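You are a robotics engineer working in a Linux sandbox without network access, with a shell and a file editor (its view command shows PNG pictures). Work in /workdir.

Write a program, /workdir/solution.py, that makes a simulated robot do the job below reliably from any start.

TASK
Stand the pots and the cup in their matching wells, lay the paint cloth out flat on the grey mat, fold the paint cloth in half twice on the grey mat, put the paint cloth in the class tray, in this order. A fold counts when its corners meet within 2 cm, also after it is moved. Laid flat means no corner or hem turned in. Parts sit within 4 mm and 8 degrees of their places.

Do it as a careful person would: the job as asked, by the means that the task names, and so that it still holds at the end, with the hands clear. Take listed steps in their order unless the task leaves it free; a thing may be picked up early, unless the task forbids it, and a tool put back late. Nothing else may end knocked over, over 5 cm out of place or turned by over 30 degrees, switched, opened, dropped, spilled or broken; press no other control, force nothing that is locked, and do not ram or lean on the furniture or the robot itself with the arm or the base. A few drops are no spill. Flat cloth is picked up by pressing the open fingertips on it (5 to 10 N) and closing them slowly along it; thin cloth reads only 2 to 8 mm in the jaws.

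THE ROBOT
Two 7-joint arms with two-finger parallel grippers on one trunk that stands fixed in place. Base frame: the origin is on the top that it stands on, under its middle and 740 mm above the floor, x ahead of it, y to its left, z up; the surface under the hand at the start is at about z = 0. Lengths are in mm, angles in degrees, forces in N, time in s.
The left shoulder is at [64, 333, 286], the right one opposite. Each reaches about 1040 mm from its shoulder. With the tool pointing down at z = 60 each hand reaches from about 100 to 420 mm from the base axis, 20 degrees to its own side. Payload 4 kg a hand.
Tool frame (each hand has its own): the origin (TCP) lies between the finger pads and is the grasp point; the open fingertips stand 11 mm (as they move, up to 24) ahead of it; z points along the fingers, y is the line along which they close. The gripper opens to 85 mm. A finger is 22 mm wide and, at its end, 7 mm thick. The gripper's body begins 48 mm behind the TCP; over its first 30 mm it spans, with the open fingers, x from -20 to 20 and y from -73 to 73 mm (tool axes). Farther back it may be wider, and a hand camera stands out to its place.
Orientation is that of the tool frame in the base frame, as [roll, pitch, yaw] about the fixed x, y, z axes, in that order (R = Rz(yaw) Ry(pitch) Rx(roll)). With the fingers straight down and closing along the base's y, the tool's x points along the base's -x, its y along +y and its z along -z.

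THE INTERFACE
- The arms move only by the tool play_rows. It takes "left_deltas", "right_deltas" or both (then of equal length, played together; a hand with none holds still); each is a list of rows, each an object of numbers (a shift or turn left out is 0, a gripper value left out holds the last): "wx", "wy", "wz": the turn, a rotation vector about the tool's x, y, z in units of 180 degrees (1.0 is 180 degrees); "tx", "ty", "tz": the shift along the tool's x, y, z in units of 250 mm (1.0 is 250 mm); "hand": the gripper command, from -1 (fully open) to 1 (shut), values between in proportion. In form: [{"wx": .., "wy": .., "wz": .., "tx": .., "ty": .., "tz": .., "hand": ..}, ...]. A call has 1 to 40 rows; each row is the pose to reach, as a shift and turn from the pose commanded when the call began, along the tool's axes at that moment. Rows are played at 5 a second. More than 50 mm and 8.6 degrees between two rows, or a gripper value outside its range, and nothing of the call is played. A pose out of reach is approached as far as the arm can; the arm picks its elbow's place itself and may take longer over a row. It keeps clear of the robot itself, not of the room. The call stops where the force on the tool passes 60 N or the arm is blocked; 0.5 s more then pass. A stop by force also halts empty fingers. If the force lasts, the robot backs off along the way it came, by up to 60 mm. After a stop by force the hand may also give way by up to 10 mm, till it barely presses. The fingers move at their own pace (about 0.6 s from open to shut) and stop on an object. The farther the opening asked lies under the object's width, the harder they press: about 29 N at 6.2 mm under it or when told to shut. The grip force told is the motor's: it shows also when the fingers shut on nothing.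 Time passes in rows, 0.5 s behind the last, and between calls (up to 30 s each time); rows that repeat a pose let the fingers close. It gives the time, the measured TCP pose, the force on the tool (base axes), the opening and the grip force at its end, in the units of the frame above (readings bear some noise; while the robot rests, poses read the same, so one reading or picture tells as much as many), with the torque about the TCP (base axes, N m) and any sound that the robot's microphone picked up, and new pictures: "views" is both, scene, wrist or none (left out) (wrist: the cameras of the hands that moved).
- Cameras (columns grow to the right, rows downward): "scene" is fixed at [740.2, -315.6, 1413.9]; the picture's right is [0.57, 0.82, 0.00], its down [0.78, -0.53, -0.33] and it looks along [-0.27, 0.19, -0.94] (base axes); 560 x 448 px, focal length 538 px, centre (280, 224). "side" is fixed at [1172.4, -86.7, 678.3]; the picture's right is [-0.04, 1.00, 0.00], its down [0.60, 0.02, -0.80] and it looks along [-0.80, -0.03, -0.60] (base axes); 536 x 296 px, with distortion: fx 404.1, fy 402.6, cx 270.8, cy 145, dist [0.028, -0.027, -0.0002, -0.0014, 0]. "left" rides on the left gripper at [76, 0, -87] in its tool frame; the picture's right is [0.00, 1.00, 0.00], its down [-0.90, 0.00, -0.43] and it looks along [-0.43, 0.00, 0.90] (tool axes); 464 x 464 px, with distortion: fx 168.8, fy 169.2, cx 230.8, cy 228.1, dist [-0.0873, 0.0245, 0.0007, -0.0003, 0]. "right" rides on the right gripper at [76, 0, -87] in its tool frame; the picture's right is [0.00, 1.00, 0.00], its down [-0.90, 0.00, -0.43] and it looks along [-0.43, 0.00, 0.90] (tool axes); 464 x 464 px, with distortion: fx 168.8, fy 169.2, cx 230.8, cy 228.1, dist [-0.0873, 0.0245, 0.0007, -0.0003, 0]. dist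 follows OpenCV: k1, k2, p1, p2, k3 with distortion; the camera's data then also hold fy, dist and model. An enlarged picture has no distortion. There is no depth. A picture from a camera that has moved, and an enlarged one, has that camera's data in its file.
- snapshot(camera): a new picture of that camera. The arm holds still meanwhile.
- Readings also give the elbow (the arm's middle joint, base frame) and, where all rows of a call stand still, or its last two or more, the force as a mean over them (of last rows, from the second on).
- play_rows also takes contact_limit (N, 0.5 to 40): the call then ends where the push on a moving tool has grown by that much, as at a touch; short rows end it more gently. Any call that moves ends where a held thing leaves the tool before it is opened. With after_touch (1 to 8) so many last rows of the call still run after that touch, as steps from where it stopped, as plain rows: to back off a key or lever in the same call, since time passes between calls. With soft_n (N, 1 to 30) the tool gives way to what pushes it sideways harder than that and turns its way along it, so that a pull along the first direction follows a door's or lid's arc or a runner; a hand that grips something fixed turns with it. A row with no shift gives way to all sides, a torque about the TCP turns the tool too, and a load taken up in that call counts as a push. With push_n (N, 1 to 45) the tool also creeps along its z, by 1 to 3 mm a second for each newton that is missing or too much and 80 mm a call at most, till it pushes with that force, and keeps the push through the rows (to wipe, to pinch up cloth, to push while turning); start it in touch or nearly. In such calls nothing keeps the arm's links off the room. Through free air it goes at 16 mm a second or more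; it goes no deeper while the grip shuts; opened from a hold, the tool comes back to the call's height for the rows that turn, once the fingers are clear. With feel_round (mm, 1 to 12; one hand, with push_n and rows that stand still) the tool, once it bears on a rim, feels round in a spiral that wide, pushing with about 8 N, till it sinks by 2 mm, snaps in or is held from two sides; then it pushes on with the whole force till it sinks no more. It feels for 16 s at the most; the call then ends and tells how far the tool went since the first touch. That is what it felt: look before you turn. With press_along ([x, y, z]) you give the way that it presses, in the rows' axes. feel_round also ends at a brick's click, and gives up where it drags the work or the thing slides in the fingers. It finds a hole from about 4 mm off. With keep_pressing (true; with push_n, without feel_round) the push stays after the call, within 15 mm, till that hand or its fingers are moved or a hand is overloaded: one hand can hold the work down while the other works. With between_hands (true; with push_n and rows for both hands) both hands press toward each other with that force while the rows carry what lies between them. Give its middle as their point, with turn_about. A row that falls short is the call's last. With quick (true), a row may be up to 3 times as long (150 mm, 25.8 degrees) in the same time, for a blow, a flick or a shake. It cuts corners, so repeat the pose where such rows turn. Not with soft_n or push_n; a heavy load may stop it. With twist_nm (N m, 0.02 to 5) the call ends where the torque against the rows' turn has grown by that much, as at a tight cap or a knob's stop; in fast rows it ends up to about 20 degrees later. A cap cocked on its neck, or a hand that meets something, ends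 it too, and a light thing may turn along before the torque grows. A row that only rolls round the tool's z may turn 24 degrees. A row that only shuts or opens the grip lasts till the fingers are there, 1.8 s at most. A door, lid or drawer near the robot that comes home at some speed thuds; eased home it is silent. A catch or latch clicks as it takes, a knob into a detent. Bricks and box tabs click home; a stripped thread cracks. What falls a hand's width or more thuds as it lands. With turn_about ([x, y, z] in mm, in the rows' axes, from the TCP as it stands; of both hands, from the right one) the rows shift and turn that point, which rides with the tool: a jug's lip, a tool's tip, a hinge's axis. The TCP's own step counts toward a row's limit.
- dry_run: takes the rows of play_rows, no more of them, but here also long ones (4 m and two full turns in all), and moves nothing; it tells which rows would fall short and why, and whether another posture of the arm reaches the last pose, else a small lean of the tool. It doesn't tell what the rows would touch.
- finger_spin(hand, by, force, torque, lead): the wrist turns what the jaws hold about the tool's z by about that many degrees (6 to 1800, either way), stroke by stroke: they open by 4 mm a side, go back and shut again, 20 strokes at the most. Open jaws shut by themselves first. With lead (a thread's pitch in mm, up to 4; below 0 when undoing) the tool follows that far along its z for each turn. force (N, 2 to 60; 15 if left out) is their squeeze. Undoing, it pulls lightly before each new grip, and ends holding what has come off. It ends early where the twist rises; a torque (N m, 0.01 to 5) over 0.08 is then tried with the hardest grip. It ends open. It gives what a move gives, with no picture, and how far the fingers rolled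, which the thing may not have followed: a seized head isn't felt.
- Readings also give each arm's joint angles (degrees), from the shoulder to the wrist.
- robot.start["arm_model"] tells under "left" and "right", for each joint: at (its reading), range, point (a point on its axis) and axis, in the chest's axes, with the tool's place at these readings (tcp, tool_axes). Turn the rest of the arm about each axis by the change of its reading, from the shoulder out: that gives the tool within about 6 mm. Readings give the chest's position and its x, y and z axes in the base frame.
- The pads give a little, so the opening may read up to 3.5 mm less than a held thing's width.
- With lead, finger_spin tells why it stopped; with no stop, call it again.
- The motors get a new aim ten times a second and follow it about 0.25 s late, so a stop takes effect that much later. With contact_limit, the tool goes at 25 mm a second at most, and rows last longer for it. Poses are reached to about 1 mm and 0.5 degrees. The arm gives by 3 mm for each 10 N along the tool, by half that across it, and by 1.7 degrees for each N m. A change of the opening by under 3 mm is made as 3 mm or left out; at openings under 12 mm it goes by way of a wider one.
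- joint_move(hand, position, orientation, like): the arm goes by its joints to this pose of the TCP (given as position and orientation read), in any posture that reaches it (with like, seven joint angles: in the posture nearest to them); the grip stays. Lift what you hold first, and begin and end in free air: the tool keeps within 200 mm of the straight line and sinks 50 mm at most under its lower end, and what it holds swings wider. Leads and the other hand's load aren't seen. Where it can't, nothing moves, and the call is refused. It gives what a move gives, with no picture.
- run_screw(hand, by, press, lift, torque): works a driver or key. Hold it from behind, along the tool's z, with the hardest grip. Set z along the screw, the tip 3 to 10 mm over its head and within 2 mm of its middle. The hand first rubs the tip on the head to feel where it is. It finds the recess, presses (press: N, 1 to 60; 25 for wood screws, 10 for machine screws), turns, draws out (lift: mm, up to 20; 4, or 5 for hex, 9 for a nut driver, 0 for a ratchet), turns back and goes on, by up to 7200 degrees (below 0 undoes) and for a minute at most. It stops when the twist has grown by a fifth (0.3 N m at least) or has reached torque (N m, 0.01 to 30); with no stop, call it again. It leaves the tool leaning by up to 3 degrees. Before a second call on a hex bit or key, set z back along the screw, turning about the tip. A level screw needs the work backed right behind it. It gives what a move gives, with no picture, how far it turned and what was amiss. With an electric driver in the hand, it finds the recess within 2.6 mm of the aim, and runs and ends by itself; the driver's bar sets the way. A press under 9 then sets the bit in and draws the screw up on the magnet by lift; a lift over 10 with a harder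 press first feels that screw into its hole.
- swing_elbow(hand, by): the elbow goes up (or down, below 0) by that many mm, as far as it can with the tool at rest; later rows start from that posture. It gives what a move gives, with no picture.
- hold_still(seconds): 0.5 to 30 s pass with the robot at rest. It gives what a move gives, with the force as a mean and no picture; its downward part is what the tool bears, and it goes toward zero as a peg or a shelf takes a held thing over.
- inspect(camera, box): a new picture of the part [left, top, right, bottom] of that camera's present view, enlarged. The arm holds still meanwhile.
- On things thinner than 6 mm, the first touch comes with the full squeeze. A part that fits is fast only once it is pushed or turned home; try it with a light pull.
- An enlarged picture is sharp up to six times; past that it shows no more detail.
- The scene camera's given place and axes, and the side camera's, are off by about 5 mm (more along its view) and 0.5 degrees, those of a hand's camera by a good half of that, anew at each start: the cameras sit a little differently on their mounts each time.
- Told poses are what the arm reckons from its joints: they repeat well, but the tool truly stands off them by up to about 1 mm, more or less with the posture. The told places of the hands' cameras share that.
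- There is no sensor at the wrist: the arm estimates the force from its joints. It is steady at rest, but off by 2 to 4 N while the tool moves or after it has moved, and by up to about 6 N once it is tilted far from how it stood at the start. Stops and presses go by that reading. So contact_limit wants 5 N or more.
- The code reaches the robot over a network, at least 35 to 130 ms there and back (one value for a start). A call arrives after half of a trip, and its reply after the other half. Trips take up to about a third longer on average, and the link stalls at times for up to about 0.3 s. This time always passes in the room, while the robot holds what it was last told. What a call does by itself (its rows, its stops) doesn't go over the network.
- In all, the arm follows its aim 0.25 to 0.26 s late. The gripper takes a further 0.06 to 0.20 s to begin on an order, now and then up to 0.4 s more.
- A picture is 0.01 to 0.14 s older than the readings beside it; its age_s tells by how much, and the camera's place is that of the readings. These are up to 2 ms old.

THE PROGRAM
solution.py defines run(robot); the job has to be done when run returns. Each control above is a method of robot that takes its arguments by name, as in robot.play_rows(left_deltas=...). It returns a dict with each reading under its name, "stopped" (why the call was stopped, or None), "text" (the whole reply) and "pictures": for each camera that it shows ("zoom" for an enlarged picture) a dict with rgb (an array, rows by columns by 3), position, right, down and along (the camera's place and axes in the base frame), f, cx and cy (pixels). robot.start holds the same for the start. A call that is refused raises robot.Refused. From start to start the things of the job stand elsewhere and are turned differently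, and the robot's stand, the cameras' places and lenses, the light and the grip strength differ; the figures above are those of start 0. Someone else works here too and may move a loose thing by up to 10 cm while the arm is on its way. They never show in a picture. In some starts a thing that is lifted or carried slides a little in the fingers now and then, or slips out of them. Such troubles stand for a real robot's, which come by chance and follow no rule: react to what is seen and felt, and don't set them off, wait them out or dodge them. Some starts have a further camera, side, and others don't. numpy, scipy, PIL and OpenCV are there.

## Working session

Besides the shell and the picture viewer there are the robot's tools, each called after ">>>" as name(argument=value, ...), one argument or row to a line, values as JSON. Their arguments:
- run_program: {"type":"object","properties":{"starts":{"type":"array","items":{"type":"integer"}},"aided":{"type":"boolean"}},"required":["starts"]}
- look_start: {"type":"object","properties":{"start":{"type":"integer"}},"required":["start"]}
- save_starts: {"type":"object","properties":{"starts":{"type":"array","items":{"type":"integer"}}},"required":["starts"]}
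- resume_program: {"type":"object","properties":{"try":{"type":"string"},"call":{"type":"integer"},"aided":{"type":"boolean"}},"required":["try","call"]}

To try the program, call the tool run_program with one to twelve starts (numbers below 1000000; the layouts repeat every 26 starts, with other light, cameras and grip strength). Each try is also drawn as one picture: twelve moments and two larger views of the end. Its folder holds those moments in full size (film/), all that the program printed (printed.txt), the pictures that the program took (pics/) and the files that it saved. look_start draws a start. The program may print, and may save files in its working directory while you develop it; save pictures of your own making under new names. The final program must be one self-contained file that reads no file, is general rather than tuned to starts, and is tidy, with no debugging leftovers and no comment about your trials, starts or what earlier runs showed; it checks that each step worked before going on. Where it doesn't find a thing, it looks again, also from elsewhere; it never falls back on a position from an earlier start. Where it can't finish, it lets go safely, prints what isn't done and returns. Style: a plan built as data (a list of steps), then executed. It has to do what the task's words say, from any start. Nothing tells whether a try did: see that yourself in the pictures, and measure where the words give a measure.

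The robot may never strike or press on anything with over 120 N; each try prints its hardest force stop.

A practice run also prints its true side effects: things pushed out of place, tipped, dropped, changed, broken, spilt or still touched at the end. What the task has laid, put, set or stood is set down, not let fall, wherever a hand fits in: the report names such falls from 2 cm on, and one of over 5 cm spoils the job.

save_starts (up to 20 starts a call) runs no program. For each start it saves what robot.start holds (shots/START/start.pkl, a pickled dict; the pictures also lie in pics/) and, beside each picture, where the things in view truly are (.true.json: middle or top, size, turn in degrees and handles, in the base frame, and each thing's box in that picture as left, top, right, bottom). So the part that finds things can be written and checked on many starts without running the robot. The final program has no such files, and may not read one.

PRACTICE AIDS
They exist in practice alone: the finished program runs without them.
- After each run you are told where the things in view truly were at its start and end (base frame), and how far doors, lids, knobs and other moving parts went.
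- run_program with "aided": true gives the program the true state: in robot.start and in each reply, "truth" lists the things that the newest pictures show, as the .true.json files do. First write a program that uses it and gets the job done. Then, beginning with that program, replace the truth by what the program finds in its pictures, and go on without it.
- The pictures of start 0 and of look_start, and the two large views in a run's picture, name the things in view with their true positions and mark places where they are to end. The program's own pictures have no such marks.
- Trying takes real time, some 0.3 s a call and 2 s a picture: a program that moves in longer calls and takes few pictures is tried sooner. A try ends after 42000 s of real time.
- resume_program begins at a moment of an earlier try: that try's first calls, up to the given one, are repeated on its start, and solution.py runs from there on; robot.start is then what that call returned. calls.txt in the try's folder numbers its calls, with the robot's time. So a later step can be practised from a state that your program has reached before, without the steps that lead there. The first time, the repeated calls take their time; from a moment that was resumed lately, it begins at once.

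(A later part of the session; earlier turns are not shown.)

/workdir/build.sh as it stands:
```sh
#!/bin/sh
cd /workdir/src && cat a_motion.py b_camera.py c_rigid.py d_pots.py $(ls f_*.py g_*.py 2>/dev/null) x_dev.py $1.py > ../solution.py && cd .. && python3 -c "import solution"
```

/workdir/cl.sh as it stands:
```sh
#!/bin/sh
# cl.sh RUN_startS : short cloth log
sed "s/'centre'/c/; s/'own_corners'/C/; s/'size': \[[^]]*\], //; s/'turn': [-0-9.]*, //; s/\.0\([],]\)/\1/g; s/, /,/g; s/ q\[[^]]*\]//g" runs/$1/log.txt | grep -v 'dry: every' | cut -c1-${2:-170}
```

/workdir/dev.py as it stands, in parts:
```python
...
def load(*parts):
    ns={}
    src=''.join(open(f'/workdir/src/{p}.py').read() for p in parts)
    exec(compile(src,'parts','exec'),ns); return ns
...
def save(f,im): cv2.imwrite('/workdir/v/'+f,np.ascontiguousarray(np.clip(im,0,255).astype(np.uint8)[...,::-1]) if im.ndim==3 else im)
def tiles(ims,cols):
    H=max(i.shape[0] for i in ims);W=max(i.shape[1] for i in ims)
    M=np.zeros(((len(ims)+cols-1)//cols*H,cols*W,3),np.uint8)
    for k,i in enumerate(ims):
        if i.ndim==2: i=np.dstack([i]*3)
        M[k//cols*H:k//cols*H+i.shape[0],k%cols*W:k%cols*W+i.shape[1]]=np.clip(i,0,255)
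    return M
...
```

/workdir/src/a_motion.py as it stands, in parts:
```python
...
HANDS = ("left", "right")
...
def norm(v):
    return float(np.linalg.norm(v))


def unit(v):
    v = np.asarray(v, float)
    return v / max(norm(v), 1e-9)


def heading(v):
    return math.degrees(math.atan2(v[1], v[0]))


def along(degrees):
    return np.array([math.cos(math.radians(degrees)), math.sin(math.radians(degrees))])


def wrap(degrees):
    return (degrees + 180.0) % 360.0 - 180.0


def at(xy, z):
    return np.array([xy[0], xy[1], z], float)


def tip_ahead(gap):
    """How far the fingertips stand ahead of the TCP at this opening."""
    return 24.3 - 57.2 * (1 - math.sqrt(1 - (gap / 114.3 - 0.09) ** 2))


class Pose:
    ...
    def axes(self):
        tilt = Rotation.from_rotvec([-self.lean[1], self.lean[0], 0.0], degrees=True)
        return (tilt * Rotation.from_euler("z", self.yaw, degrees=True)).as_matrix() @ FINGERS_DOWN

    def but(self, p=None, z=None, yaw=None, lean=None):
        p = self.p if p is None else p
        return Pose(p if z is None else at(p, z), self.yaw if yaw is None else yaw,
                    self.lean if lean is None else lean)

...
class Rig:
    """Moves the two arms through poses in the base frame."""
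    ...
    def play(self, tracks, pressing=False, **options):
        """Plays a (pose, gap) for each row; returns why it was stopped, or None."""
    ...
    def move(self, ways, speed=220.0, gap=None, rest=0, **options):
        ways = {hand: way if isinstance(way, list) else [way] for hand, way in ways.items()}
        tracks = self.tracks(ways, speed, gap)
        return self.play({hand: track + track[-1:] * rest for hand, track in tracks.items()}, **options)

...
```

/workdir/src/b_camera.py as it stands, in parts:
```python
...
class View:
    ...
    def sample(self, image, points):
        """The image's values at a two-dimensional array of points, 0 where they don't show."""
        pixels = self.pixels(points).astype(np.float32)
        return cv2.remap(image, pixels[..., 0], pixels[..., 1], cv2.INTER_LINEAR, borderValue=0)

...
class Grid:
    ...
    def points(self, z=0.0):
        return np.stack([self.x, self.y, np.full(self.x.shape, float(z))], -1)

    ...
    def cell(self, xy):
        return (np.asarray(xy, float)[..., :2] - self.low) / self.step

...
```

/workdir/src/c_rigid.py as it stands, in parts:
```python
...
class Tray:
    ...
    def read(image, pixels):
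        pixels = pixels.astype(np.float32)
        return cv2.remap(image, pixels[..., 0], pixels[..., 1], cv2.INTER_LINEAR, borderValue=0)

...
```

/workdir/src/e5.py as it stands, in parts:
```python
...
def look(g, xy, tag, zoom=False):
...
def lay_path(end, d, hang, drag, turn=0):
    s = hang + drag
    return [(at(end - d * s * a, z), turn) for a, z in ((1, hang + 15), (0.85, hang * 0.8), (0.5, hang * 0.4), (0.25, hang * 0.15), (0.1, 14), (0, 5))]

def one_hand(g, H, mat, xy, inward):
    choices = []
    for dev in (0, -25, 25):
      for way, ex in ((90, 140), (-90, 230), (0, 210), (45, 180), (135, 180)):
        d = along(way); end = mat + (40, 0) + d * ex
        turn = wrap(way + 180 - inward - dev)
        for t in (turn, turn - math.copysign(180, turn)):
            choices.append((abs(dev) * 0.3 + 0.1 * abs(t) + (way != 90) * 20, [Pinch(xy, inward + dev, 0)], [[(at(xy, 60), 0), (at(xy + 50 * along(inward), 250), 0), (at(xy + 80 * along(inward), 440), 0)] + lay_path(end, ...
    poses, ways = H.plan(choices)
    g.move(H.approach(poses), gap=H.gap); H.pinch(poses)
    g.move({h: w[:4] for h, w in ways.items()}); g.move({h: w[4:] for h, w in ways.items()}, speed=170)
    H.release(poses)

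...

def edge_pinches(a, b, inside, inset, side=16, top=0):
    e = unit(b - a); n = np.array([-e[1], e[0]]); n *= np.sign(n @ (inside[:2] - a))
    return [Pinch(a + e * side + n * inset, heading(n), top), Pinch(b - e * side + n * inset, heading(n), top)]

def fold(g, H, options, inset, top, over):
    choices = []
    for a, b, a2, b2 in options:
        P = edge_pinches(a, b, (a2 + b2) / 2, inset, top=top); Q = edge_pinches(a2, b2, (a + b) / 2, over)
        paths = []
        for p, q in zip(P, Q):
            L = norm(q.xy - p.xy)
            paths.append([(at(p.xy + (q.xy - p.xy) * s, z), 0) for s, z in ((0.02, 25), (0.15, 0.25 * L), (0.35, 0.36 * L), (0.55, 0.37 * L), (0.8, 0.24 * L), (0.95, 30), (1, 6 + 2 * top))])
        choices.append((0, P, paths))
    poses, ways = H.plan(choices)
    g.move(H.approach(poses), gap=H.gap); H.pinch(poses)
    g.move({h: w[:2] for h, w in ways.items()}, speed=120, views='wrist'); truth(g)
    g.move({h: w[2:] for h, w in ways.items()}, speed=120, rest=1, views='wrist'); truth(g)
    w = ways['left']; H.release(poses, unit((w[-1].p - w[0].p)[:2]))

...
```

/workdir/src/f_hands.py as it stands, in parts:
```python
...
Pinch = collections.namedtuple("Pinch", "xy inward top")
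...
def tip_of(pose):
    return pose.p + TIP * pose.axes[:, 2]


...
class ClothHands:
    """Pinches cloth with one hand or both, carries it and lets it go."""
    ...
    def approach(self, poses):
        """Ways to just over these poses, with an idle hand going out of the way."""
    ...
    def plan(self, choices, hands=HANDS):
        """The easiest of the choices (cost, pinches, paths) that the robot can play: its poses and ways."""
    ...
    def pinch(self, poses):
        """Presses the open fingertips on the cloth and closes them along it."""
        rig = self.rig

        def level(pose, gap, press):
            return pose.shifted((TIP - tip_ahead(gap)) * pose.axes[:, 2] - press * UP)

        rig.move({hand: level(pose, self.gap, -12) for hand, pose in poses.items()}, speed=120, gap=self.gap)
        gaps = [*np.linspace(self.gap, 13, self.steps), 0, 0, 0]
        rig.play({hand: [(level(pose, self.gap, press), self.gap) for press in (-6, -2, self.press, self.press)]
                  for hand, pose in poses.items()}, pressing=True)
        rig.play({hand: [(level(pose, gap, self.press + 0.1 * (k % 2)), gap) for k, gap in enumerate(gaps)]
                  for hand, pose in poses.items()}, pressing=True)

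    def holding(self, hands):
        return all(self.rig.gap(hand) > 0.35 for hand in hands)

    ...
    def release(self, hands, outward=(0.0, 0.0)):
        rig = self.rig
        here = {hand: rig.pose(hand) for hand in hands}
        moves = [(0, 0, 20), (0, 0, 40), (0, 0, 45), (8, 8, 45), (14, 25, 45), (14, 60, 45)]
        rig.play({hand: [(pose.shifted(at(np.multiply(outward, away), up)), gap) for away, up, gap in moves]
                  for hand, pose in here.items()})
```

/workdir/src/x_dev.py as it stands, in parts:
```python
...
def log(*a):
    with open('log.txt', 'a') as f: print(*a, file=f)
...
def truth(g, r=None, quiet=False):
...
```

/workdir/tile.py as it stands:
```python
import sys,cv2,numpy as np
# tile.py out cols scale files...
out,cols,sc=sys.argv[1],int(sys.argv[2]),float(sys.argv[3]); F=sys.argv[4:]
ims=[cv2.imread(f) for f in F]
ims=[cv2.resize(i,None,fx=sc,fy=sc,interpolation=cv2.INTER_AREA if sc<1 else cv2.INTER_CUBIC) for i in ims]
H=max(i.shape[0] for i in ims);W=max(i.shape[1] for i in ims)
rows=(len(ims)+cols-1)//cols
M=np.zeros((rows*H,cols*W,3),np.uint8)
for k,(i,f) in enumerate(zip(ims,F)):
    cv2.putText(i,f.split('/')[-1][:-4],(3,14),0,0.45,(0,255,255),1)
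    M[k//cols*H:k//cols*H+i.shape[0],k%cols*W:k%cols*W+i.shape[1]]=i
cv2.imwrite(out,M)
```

View /workdir/v/a.png

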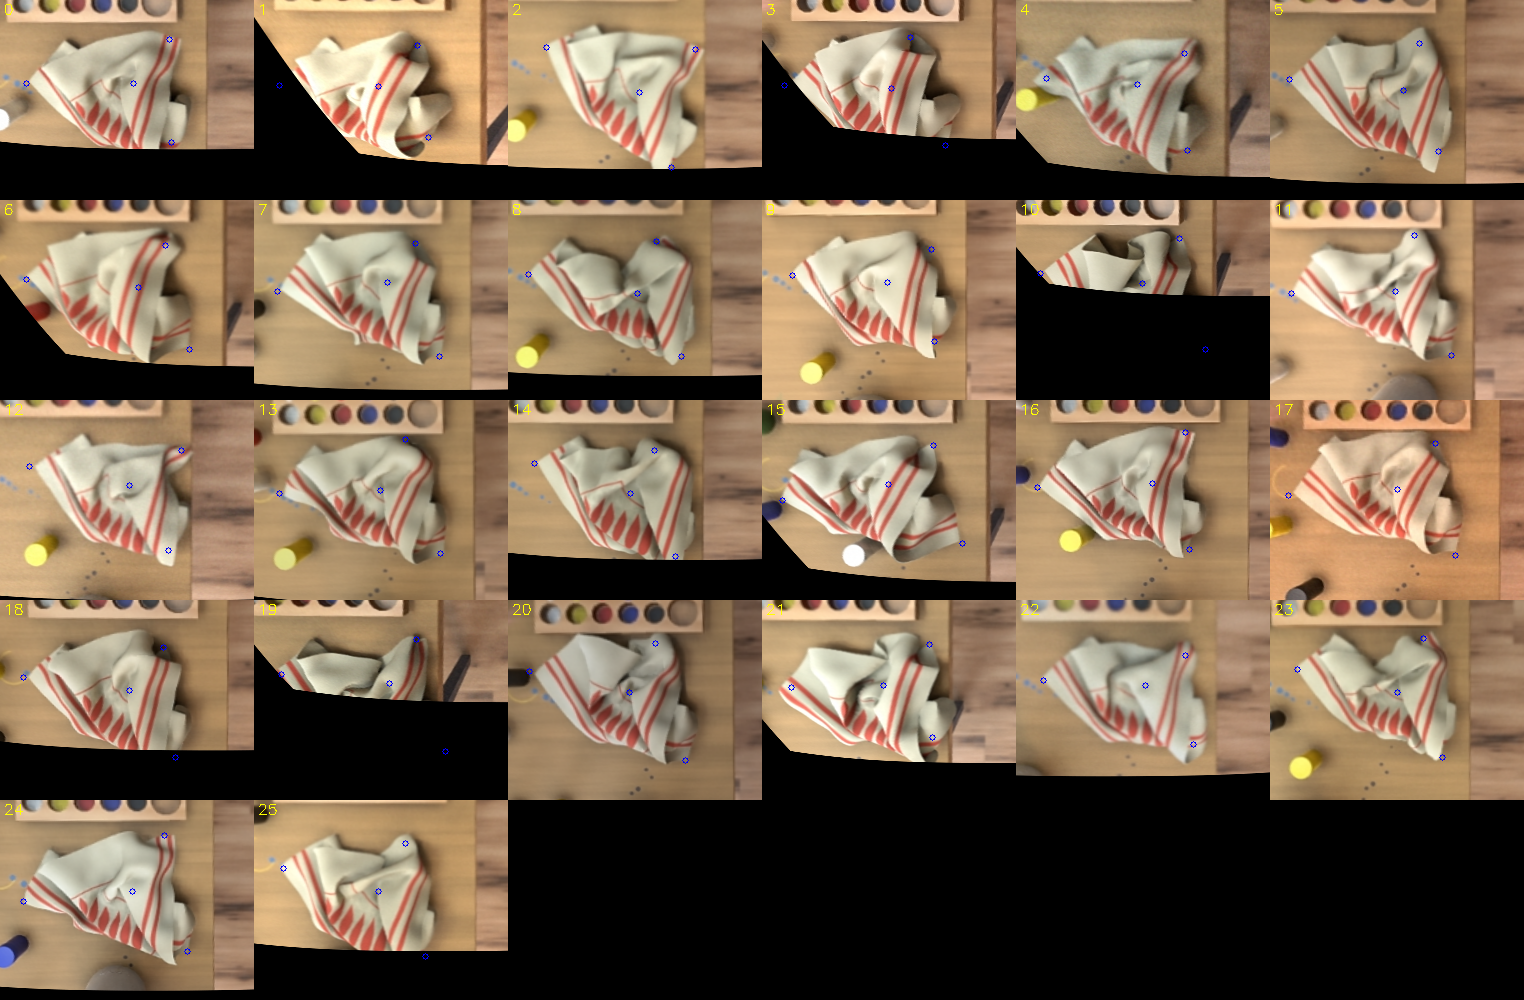

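```bash
cd /workdir && cat runs/009_start10/pics/046_zoom.json; echo; cat runs/009_start10/pics/044_right.json; echo; python3 - <<'EOF'
import numpy as np,cv2,dev
ns=dev.load('a_motion','b_camera'); ims=[]
for f in ('046_zoom','044_right'):
    P=dev.pic('runs/009_start10/pics/'+f); print(P['rgb'].shape)
    v=ns['View'](P); c=np.array([420,150.]); G=ns['Grid'](c-(170,230),c+(170,230),0.6)
    im=v.sample(v.rgb,G.points(1)).astype(np.uint8).copy()
    for p in [[293,336,19],[292,-42,15],[562,-37,7],[533,353,1]]:
        q=G.cell(p); cv2.circle(im,(int(q[1]),int(q[0])),3,(0,0,255),1)
    ims.append(im[::-1,::-1])
dev.save('a.png',dev.tiles(ims,2))
v=ns['View'](dev.pic('runs/009_start10/pics/046_zoom'))
for x in (400,480):
    ys=np.arange(-80,390,0.5); s=v.sample(v.rgb,np.stack([np.full_like(ys,x),ys,0*ys+1],-1)[None])[0]
    cls=np.where(s[:,0]-s[:,1]>50,2,np.where(s[:,1]>175,1,0)); print(x,[(ys[k],cls[k]) for k in np.nonzero(np.diff(cls))[0]+1])
for y in (60,250):
    xs=np.arange(250,600,0.5); s=v.sample(v.rgb,np.stack([xs,np.full_like(xs,y),0*xs+1],-1)[None])[0]
    cls=np.where(s[:,0]-s[:,1]>50,2,np.where(s[:,1]>175,1,0)); print(y,[(xs[k],cls[k]) for k in np.nonzero(np.diff(cls))[0]+1])
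EOF
```

```text
{"position": [422.9, 172.9, 447.6], "right": [0.8126, -0.5827, 0.001], "down": [-0.5245, -0.7308, 0.4369], "along": [-0.2539, -0.3556, -0.8995], "f": 302.5, "cx": 229.4, "cy": 404.5, "age_s": 0.034}
{"position": [422.9, 172.9, 447.7], "right": [0.8126, -0.5828, 0.001], "down": [-0.5246, -0.7308, 0.4368], "along": [-0.2539, -0.3555, -0.8995], "f": 168.8, "cx": 230.8, "cy": 228.1, "fy": 169.2, "dist": [-0.0873, 0.0245, 0.0007, -0.0003, 0], "model": "radial", "age_s": 0.03}
(464, 464, 3)
(464, 464, 3)
400 [(np.float64(-43.0), np.int64(1)), (np.float64(-21.5), np.int64(0)), (np.float64(-21.0), np.int64(2)), (np.float64(-14.5), np.int64(0)), (np.float64(-14.0), np.int64(1)), (np.float64(-6.0), np.int64(0)), (np.float64(-5.5), np.int64(2)), (np.float64(1.5), np.int64(0)), (np.float64(2.0), np.int64(1)), (np.float64(94.5), np.int64(0)), (np.float64(95.5), np.int64(2)), (np.float64(96.0), np.int64(0)), (np.float64(97.0), np.int64(1)), (np.float64(110.0), np.int64(0)), (np.float64(110.5), np.int64(2)), (np.float64(127.5), np.int64(0)), (np.float64(128.5), np.int64(1)), (np.float64(144.5), np.int64(0)), (np.float64(149.0), np.int64(1)), (np.float64(149.5), np.int64(2)), (np.float64(154.5), np.int64(1)), (np.float64(158.5), np.int64(0)), (np.float64(159.5), np.int64(2)), (np.float64(160.5), np.int64(0)), (np.float64(161.0), np.int64(1)), (np.float64(161.5), np.int64(0)), (np.float64(162.5), np.int64(1)), (np.float64(207.5), np.int64(0)), (np.float64(209.0), np.int64(2)), (np.float64(210.0), np.int64(0)), (np.float64(211.0), np.int64(1)), (np.float64(302.0), np.int64(0)), (np.float64(302.5), np.int64(2)), (np.float64(308.5), np.int64(0)), (np.float64(309.0), np.int64(1)), (np.float64(317.5), np.int64(2)), (np.float64(324.5), np.int64(1)), (np.float64(347.5), np.int64(0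))]
480 [(np.float64(-37.5), np.int64(1)), (np.float64(-15.5), np.int64(0)), (np.float64(-15.0), np.int64(2)), (np.float64(-8.5), np.int64(0)), (np.float64(-8.0), np.int64(1)), (np.float64(0.0), np.int64(0)), (np.float64(0.5), np.int64(2)), (np.float64(7.5), np.int64(0)), (np.float64(8.0), np.int64(1)), (np.float64(99.5), np.int64(0)), (np.float64(102.0), np.int64(1)), (np.float64(155.0), np.int64(0)), (np.float64(156.0), np.int64(2)), (np.float64(160.5), np.int64(0)), (np.float64(161.0), np.int64(1)), (np.float64(213.0), np.int64(0)), (np.float64(213.5), np.int64(2)), (np.float64(215.5), np.int64(0)), (np.float64(216.5), np.int64(1)), (np.float64(232.5), np.int64(0)), (np.float64(233.0), np.int64(1)), (np.float64(307.0), np.int64(0)), (np.float64(307.5), np.int64(2)), (np.float64(314.0), np.int64(0)), (np.float64(314.5), np.int64(1)), (np.float64(323.0), np.int64(0)), (np.float64(323.5), np.int64(2)), (np.float64(330.5), np.int64(1)), (np.float64(355.0), np.int64(0))]
60 [(np.float64(285.5), np.int64(1)), (np.float64(557.0), np.int64(0))]
250 [(np.float64(277.5), np.int64(1)), (np.float64(328.0), np.int64(0)), (np.float64(340.0), np.int64(1)), (np.float64(541.5), np.int64(0))]
```

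View /workdir/v/a.png

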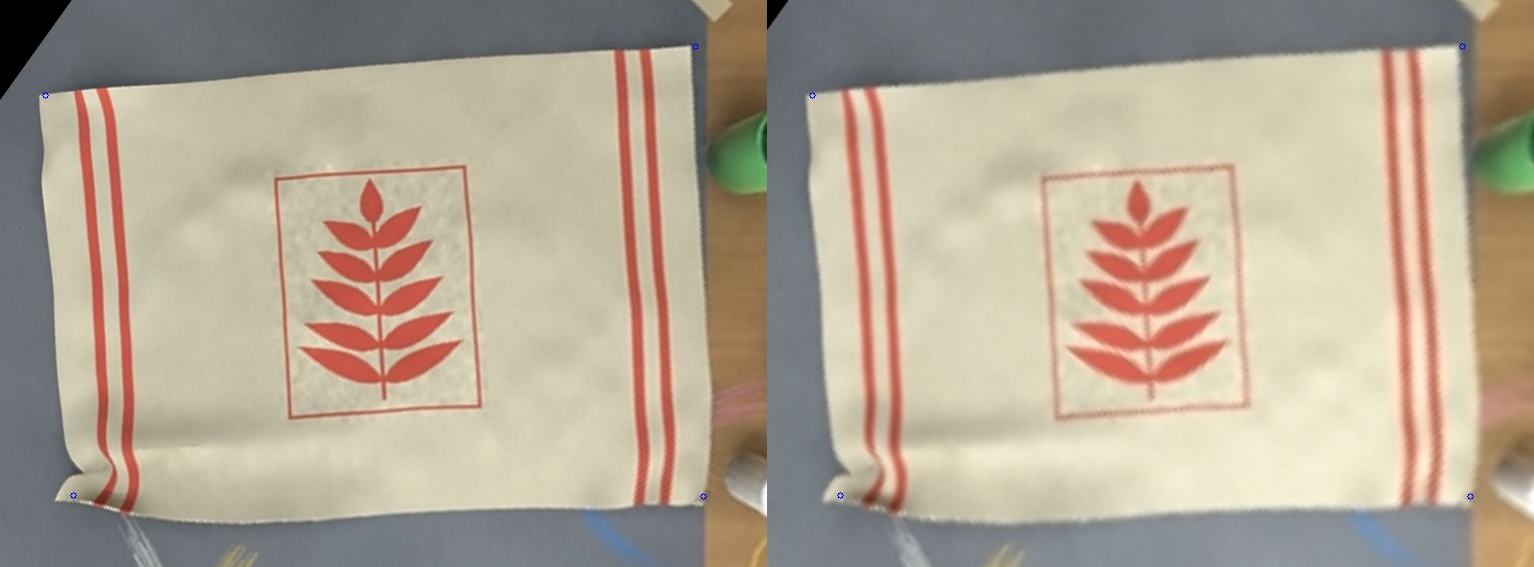

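```bash
cd /workdir && sed -n 44,48p runs/009_start10/calls.txt | cut -c1-120; sed -i 's/^LONG, SHORT = .*/LONG, SHORT = 390.0, 270.0/' src/f_hands.py && python3 - <<'EOF'
s=open('src/f_hands.py').read()
a=s.index("        gaps = [*np.linspace(self.gap, 13"); b=s.index("    def holding(self, hands)")
s=s[:a]+'''        gaps = [*np.linspace(self.gap, 13, self.steps)[1:], 0]
        rig.play({hand: [(level(pose, self.gap, press), self.gap) for press in (-6, -2, self.press, self.press)]
                  + [(level(pose, gap, self.press), gap) for gap in gaps] + [(level(pose, 0, self.press - 1), 0)]
                  for hand, pose in poses.items()}, pressing=True)

    def spread(self, hands, press=0.5):
        """Opens the fingers along the mat, which smooths the pinched pleat out again."""
        here = {hand: self.rig.pose(hand) for hand in hands}
        steps = [(0, -press), (13, -press), (19, -press), (self.gap, -press), (self.gap + 6, 0), (self.gap + 6, 12), (self.gap + 6, 50)]
        self.rig.play({hand: [(pose.but(z=tip_ahead(gap) * -pose.axes[2, 2] + 11 * norm(pose.axes[:2, 2]) + up), gap)
                              for gap, up in steps] for hand, pose in here.items()})

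'''+s[b:]
open('src/f_hands.py','w').write(s)
s=open('src/e5.py').read()
s=s[:s.index('def one_hand')]+s[s.index('def edge_pinches'):s.index('def fold')]+'''
def act(g, H, choices, hands=HANDS, lift=2):
    poses, ways = H.plan(choices, hands)
    g.move(H.approach(poses), gap=H.gap); H.pinch(poses)
    g.move({h: w[:1] for h, w in ways.items()}, speed=80, rest=1, views='wrist'); truth(g)
    g.move({h: w[1:lift + 1] for h, w in ways.items()}, speed=150, rest=1, views='wrist'); truth(g)
    g.move({h: w[lift + 1:] for h, w in ways.items()}, speed=150, rest=1, views='wrist'); truth(g)
    return poses, ways

def midfold(g, H, a, b, across, half, centre, insets, top):
    e = unit(b - a); P = [Pinch(a + e * insets[0], heading(across), top), Pinch(b - e * insets[1], heading(across), top)]
    mid = (a + b) / 2; choices = []
    for d in (across, -across):
        end = centre + d * (half / 2 - 10)
        choices.append((0, P, [[(at(p.xy, 30), 0), (at(p.xy, half * 0.7), 0)] + [(q + at(p.xy - mid, 0), 0) for q, _ in lay_path(end, d, half - 8, 50)] for p in P]))
    poses, ways = act(g, H, choices)
    w = ways['left']; d = unit((tip_of(w[-1]) - tip_of(w[-2]))[:2]); H.release(poses, d)
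    return d

def run(robot):
    g = Rig(robot); H = ClothHands(g); log(os.getcwd(), time.time())
    H.gap, H.steps = 24.0, 4
    try:
        C, m = truth(g); C = C[:, :2]
        P = edge_pinches(C[2], C[3], m, 18, 15); turn = wrap(90 - heading(C[3] - C[2])); span = norm(P[0].xy - P[1].xy)
        lay = lay_path(np.array([540, 175.]), along(0), 255, 70)
        act(g, H, [(0, P, [[(at(p.xy, 30), 0), (at(p.xy - (130, 0), 200), turn / 2)] + [(q + (0, s * span / 2, 0), turn) for q, _ in lay] for p, s in zip(P, (-1, 1))])])
        H.spread(HANDS)
        C, m = look(g, (420, 170), 'flat', True)
        u = unit(C[0] + C[3] - C[1] - C[2]); m = C.mean(0)
        d = midfold(g, H, (C[0] + C[1]) / 2, (C[2] + C[3]) / 2, u, 195, np.array([420, 120.]), (15, 15), 0)
        C, m = look(g, (420, 120), 'fold1', True)
        v = unit(C[2] + C[3] - C[0] - C[1]); a = C.mean(0); d = np.array([-v[1], v[0]]) * np.sign(np.array([-v[1], v[0]]) @ d)
        H.gap, H.steps = 30.0, 5
        d2 = midfold(g, H, a, a + d * 190, v, 135, np.array([420, 120.]), (17, 20), 1)
        C, m = look(g, (420, 120), 'fold2', True)
        a = C.mean(0) + d * 95 + d2 * (130 - 14); H.gap, H.steps = 40.0, 6
        tray = np.array([445, -262.]); end = tray + (27 - 67 + 12, 0); choices = []
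        for turn in (wrap(180 - heading(d2)), wrap(180 - heading(d2)) - 360, wrap(180 - heading(d2)) + 360):
            choices.append((abs(turn) * 0.1, [Pinch(a, heading(-d2), 0)], [[(at(a, 30), 0), (at(a - 60 * d2, 150), 0), (at((a + end) / 2 + (100, 0), 160), turn / 2)] + [(q + (0, 0, 8), turn) for q, _ in lay_path(end, along(180), 125, 35)]]))
        act(g, H, choices, ['right'], 3); H.release(['right'])
        look(g, tray, 'tray', True)
    except Exception as e:
        import traceback; log(traceback.format_exc())
'''
open('src/e6.py','w').write(s)
EOF
./build.sh e6
```

```text
44 107.1 s play_rows
45 109.5 s play_rows
46 113.0 s play_rows
47 113.0 s inspect
48 113.1 s dry_run
```

```bash
cd /workdir && grep -n '7[4-9]\.[0-9] s' runs/009_start10/calls.txt; head -3 runs/009_start10/calls.txt
```

```text
32:32 74.3 s play_rows
33:33 77.6 s play_rows
34:34 77.7 s inspect
35:35 77.8 s dry_run
1 0.5 s dry_run
2 7.0 s play_rows
3 8.2 s play_rows
```

>>> resume_program(
  try="009_start10",
  call=33,
  aided=true,
)

```text
start 10: the program ran to its end; ended at 176 s after 40 calls; force stops 0; side effects: none; picture: runs/010_start10/film.png
truly, at the start (base frame, mm): white class paint pot middle [305.0, -75.0, 22.0], turned -164.0 degrees; yellow class paint pot middle [88.0, -228.0, 22.0], turned 54.0 degrees; red class paint pot middle [368.0, -106.0, 22.0], turned -90.0 degrees; blue class paint pot middle [160.0, -71.0, 22.0], turned -90.0 degrees; black class paint pot middle [67.0, -90.0, 22.0], turned 82.0 degrees; green rinsing cup middle [496.0, -70.0, 30.0], turned -102.0 degrees; paint cloth middle [210.0, -327.0, 22.0], its own corners [[234.0, -326.0, 1.0], [135.0, -421.0, 1.0], [302.0, -382.0, 1.0], [250.0, -173.0, 2.0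]], 30% lying open; grey mat top [360.0, 220.0, 0.0], turned -90.0 degrees; class tray top [472.0, -262.0, 6.0], turned -90.0 degrees; class tray middle [445.0, -262.0, 10.0], turned -90.0 degrees
truly, at the end (base frame, mm): white class paint pot middle [305.0, -75.0, 22.0], turned -164.0 degrees; yellow class paint pot middle [88.0, -228.0, 22.0], turned 54.0 degrees; red class paint pot middle [368.0, -106.0, 22.0], turned -90.0 degrees; blue class paint pot middle [160.0, -71.0, 22.0], turned -90.0 degrees; black class paint pot middle [67.0, -90.0, 22.0], turned 82.0 degrees; green rinsing cup middle [496.0, -70.0, 30.0], turned -102.0 degrees; paint cloth middle [415.0, 73.0, 10.0], its own corners [[355.0, 228.0, 2.0], [336.0, -23.0, 12.0], [471.0, 83.0, 1.0], [364.0, 217.0, 1.0]], 35% lying open; grey mat top [360.0, 220.0, 0.0], turned -90.0 degrees; class tray top [472.0, -262.0, 6.0], turned -90.0 degrees; folded teal t-shirt middle [481.0, 605.0, 31.0], turned -89.0 degrees; folded teal t-shirt middle [480.0, 597.0, 10.0], turned -91.0 degrees; teal t-shirt middle [224.0, 613.0, 31.0], its own corners (two of the hem, then the upper outer ends) [[147.0, 606.0, 1.0], [219.0, 616.0, 1.0], [275.0, 512.0, 1.0], [170.0, 688.0, 1.0]], the middle of its top edge [309.0, 589.0, 5.0], 20% lying open; class tray middle [445.0, -262.0, 10.0], turned -90.0 degrees
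```

```bash
cd /workdir && ./cl.sh 010_start10 160; cd runs/010_start10/pics && python3 ../../../tile.py /workdir/v/a.png 6 0.65 $(ls *_right.png *zoom.png| sort | tail -n 18)
```

```text
/workdir/runs/010_start10 1798483273.797369
  TRUE cloth {c: [414,149,2],'top_z': 20,C: [[293,336,19],[292,-42,15],[562,-37,7],[533,353,1]],'lies_open': 0.96}
  plan 6 {'right': (274,[0,-0]),'left': (94,[-0,0])}
     . t=82.0 R497 l:[517.5,336.1,94.5] F[0,2,1] g23.6 r:[542.4,-23.9,93.5] F[-1,2,-2] g24.0 
     . t=83.2 R500 r:[543.4,-22.7,36] F[0,1,-2] g24.0 l:[516,337.8,35.9] F[0,2,2] g23.6 
     . t=86.5 R524 r:[543.5,-22.5,25.4] F[0,2,0] g0.0 l:[517.2,336.5,25.5] F[0,2,6] g0.0 
     . t=87.7 R532 r:[542.4,-23.6,54] F[-2,1,-3] g0.0 l:[516.3,336.7,54.2] F[-1,2,-1] g0.0 right left
  TRUE cloth {c: [418,147,2],'top_z': 13,C: [[275,335,7],[300,-46,13],[565,-38,5],[541,351,2]],'lies_open': 0.98}
     . t=91.6 R545 r:[215.3,-6.1,295.4] F[0,1,-1] g0.0 l:[215.6,356.6,295.1] F[1,2,0] g0.0 right left
  TRUE cloth {c: [418,147,2],'top_z': 13,C: [[275,335,7],[300,-46,13],[565,-38,5],[541,351,2]],'lies_open': 0.98}
     . t=95.8 R563 r:[540.6,-4.9,28.8] F[0,0,-2] g0.0 l:[540.9,355.8,29.1] F[-1,2,1] g0.0 right left
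  TRUE cloth {c: [418,147,2],'top_z': 13,C: [[275,335,7],[300,-46,13],[565,-38,5],[541,351,2]],'lies_open': 0.98}
     . t=98.2 R578 l:[540.3,356,73.9] F[0,2,1] g29.9 r:[539.9,-4.7,73.9] F[-1,-1,-2] g29.9 
     . t=101.8 R588 l:[400.2,538.4,330.8] F[0,2,0] g85.2 r:[375.5,108.9,362.6] F[0,1,-3] g85.2 right left
LOOK flat
  TRUE cloth {c: [424,144,2],'top_z': 13,C: [[271,325,3],[309,-49,13],[578,-39,4],[537,350,1]],'lies_open': 0.98}
  plan 27 {'right': (366,[0,0]),'left': (186,[-0,-0])}
     . t=107.9 R604 l:[543.1,154.7,93.8] F[-1,2,2] g23.6 r:[305,138.4,93.8] F[1,0,-2] g24.0 
     . t=109.1 R608 r:[305.5,138.7,35.5] F[0,0,-1] g24.0 l:[543.1,154.7,36.2] F[0,1,0] g23.6 
     . t=112.6 R637 r:[304.8,139.6,25.8] F[0,2,0] g0.0 l:[543.3,153.7,25.6] F[1,3,5] g0.0 
     . t=113.8 R645 r:[304.1,138.8,54.9] F[-1,0,-3] g0.0 l:[543.1,155.2,54.2] F[0,3,0] g0.0 right left
  TRUE cloth {c: [424,145,2],'top_z': 13,C: [[271,323,1],[308,-46,13],[577,-36,4],[540,347,1]],'lies_open': 0.98}
     . t=116.7 R655 r:[315.4,-36.4,226.2] F[-2,1,-3] g0.0 l:[555.6,-21.7,225.3] F[0,2,1] g0.0 right left
  TRUE cloth {c: [424,145,2],'top_z': 13,C: [[271,323,1],[308,-46,13],[577,-36,4],[540,347,1]],'lies_open': 0.98}
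     . t=120.1 R673 r:[291.7,200,28.5] F[-1,0,0] g0.0 l:[529.8,214.2,29.1] F[0,2,1] g0.0 right left
  TRUE cloth {c: [424,145,2],'top_z': 13,C: [[271,324,1],[308,-46,13],[577,-36,4],[540,347,1]],'lies_open': 0.98}
     . t=122.6 R687 r:[290.4,213.5,89.3] F[1,1,-1] g44.9 l:[528.5,228.2,89.3] F[-1,2,-1] g44.9 
     . t=127.0 R698 l:[398.7,539.9,330.1] F[-1,0,-1] g84.8 r:[373.1,60.1,362.7] F[-3,1,-4] g84.8 right left
LOOK fold1
  TRUE cloth {c: [424,145,2],'top_z': 13,C: [[271,324,2],[308,-46,13],[577,-36,4],[540,347,1]],'lies_open': 0.98}
  plan 68 {'right': (94,[1,-12]),'left': (274,[-1,12])}
     . t=132.5 R711 l:[413.4,321.9,95.9] F[0,1,3] g29.6 r:[422.5,159.1,95.9] F[0,1,-1] g30.4 
     . t=133.6 R714 r:[424.4,158.9,37.6] F[-1,2,-3] g30.4 l:[412,322.2,37.8] F[1,2,2] g29.6 
     . t=137.5 R748 r:[422.8,159.5,26.3] F[0,2,-3] g2.0 l:[414.1,321.7,27.3] F[1,2,5] g2.0 
     . t=138.7 R764 r:[422.5,158.9,54] F[0,1,-3] g2.0 l:[413.8,322.5,53.9] F[0,0,1] g2.0 right left
  TRUE cloth {c: [425,148,8],'top_z': 43,C: [[301,334,1],[309,-36,15],[575,-24,4],[520,345,1]],'lies_open': 0.85}
     . t=141.4 R797 r:[305.7,29.1,164.9] F[1,2,-4] g2.0 l:[295.7,193.6,165.9] F[2,1,0] g2.0 right left
  TRUE cloth {c: [324,68,63],'top_z': 154,C: [[293,211,21],[311,-9,14],[433,88,4],[312,204,24]],'lies_open': 0.22}
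     . t=144.0 R832 r:[482.3,39.6,28.9] F[-1,6,0] g2.0 l:[472.8,204.2,28.3] F[-1,0,3] g2.0 right left
  TRUE cloth {c: [424,70,11],'top_z': 56,C: [[346,211,7],[345,-21,15],[482,85,1],[357,203,2]],'lies_open': 0.32}
     . t=146.4 R853 r:[496.5,39,89] F[0,2,-2] g44.9 l:[486.6,206.3,88.4] F[-1,1,0] g45.2 
     . t=150.9 R865 l:[398.3,539.7,328.7] F[-1,1,0] g85.2 r:[371.9,61.3,362.2] F[0,0,-2] g84.8 right left
LOOK fold2
  TRUE cloth {c: [411,69,10],'top_z': 42,C: [[339,214,4],[336,-23,12],[471,83,1],[349,206,2]],'lies_open': 0.34}
  plan 20 {'right': (274,[0,-0])}
     . t=154.0 R872 r:[484.9,222.6,95.6] F[-3,2,-1] g40.5 
     . t=155.1 R877 r:[483.6,221.4,33.8] F[-1,1,0] g40.5 
     . t=158.9 R906 r:[483.5,222.3,25.2] F[-2,0,3] g0.0 
     . t=160.1 R916 r:[483.4,221.6,53.8] F[0,2,-2] g0.0 right
  TRUE cloth {c: [415,73,10],'top_z': 41,C: [[355,228,2],[336,-23,12],[471,83,1],[364,217,1]],'lies_open': 0.35}
     . t=166.9 R937 r:[577.4,-261.3,172.7] F[-1,1,0] g0.0 right
  TRUE cloth {c: [415,73,10],'top_z': 41,C: [[355,228,2],[336,-23,12],[471,83,1],[364,217,1]],'lies_open': 0.35}
     . t=169.5 R945 r:[417.4,-262.8,36.8] F[-1,0,-1] g0.0 right
  TRUE cloth {c: [415,73,10],'top_z': 41,C: [[355,228,2],[336,-23,12],[471,83,1],[364,217,1]],'lies_open': 0.35}
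     . t=172.2 R952 r:[417,-263.3,97.8] F[-1,0,-3] g44.9 
     . t=175.8 R962 l:[400.2,540.3,330.4] F[-2,1,0] g85.2 r:[370.2,-274.4,361.9] F[-1,1,-2] g84.8 right left
LOOK tray
  TRUE cloth {c: [415,73,10],'top_z': 41,C: [[355,228,2],[336,-23,12],[471,83,1],[364,217,1]],'lies_open': 0.35}
```

View /workdir/v/a.png

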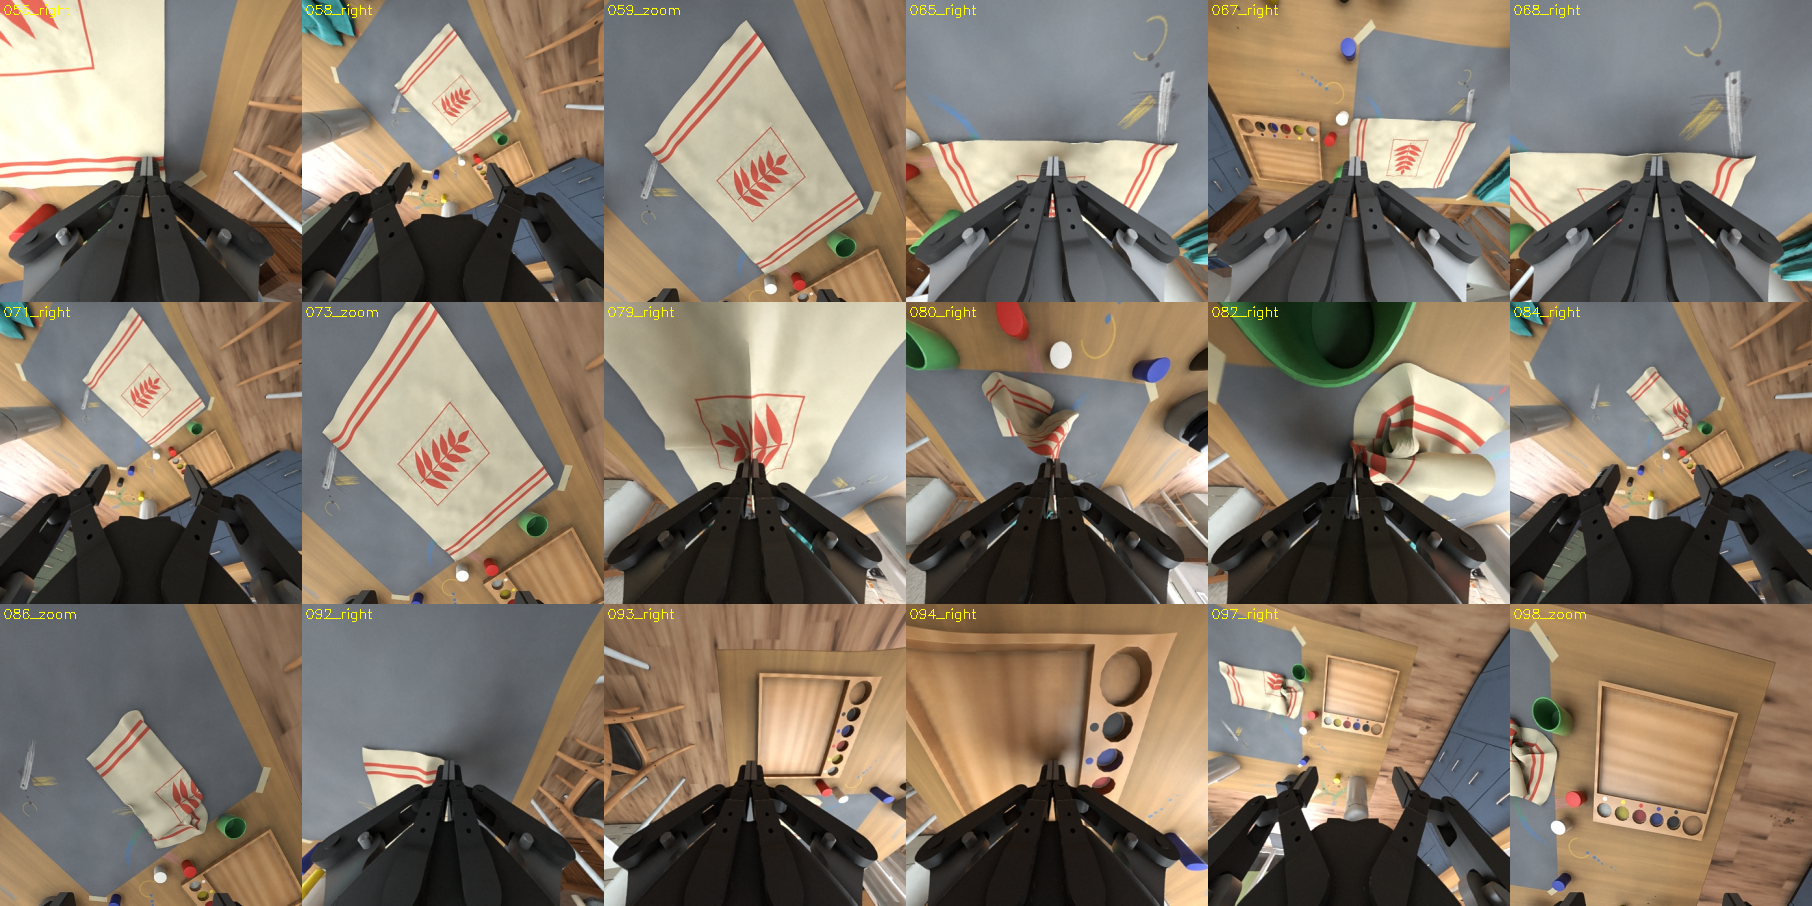

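```bash
cd /workdir && ls && ls src && wc -l src/* && cat build.sh
```

```text
build.sh
cl.sh
dev.py
lg.py
looks.py
mont.py
pics
pin.py
runs
shots
solution.py
src
start0
t1.py
t2.py
t3.py
t4.py
t5.py
t6.py
t7.py
t8.py
t9.py
tile.py
v
a_motion.py
b_camera.py
c_rigid.py
d_pots.py
e1.py
e2.py
e3.py
e4.py
e5.py
e6.py
f_hands.py
old_c_rigid.txt
old_d_pots.txt
x_base.py
x_dev.py
   249 src/a_motion.py
   121 src/b_camera.py
   239 src/c_rigid.py
   436 src/d_pots.py
    18 src/e1.py
    14 src/e2.py
    15 src/e3.py
     8 src/e4.py
   102 src/e5.py
    68 src/e6.py
   151 src/f_hands.py
   167 src/old_c_rigid.txt
   293 src/old_d_pots.txt
    61 src/x_base.py
    22 src/x_dev.py
  1964 total
#!/bin/sh
cd /workdir/src && cat a_motion.py b_camera.py c_rigid.py d_pots.py $(ls f_*.py g_*.py 2>/dev/null) x_dev.py $1.py > ../solution.py && cd .. && python3 -c "import solution"
```

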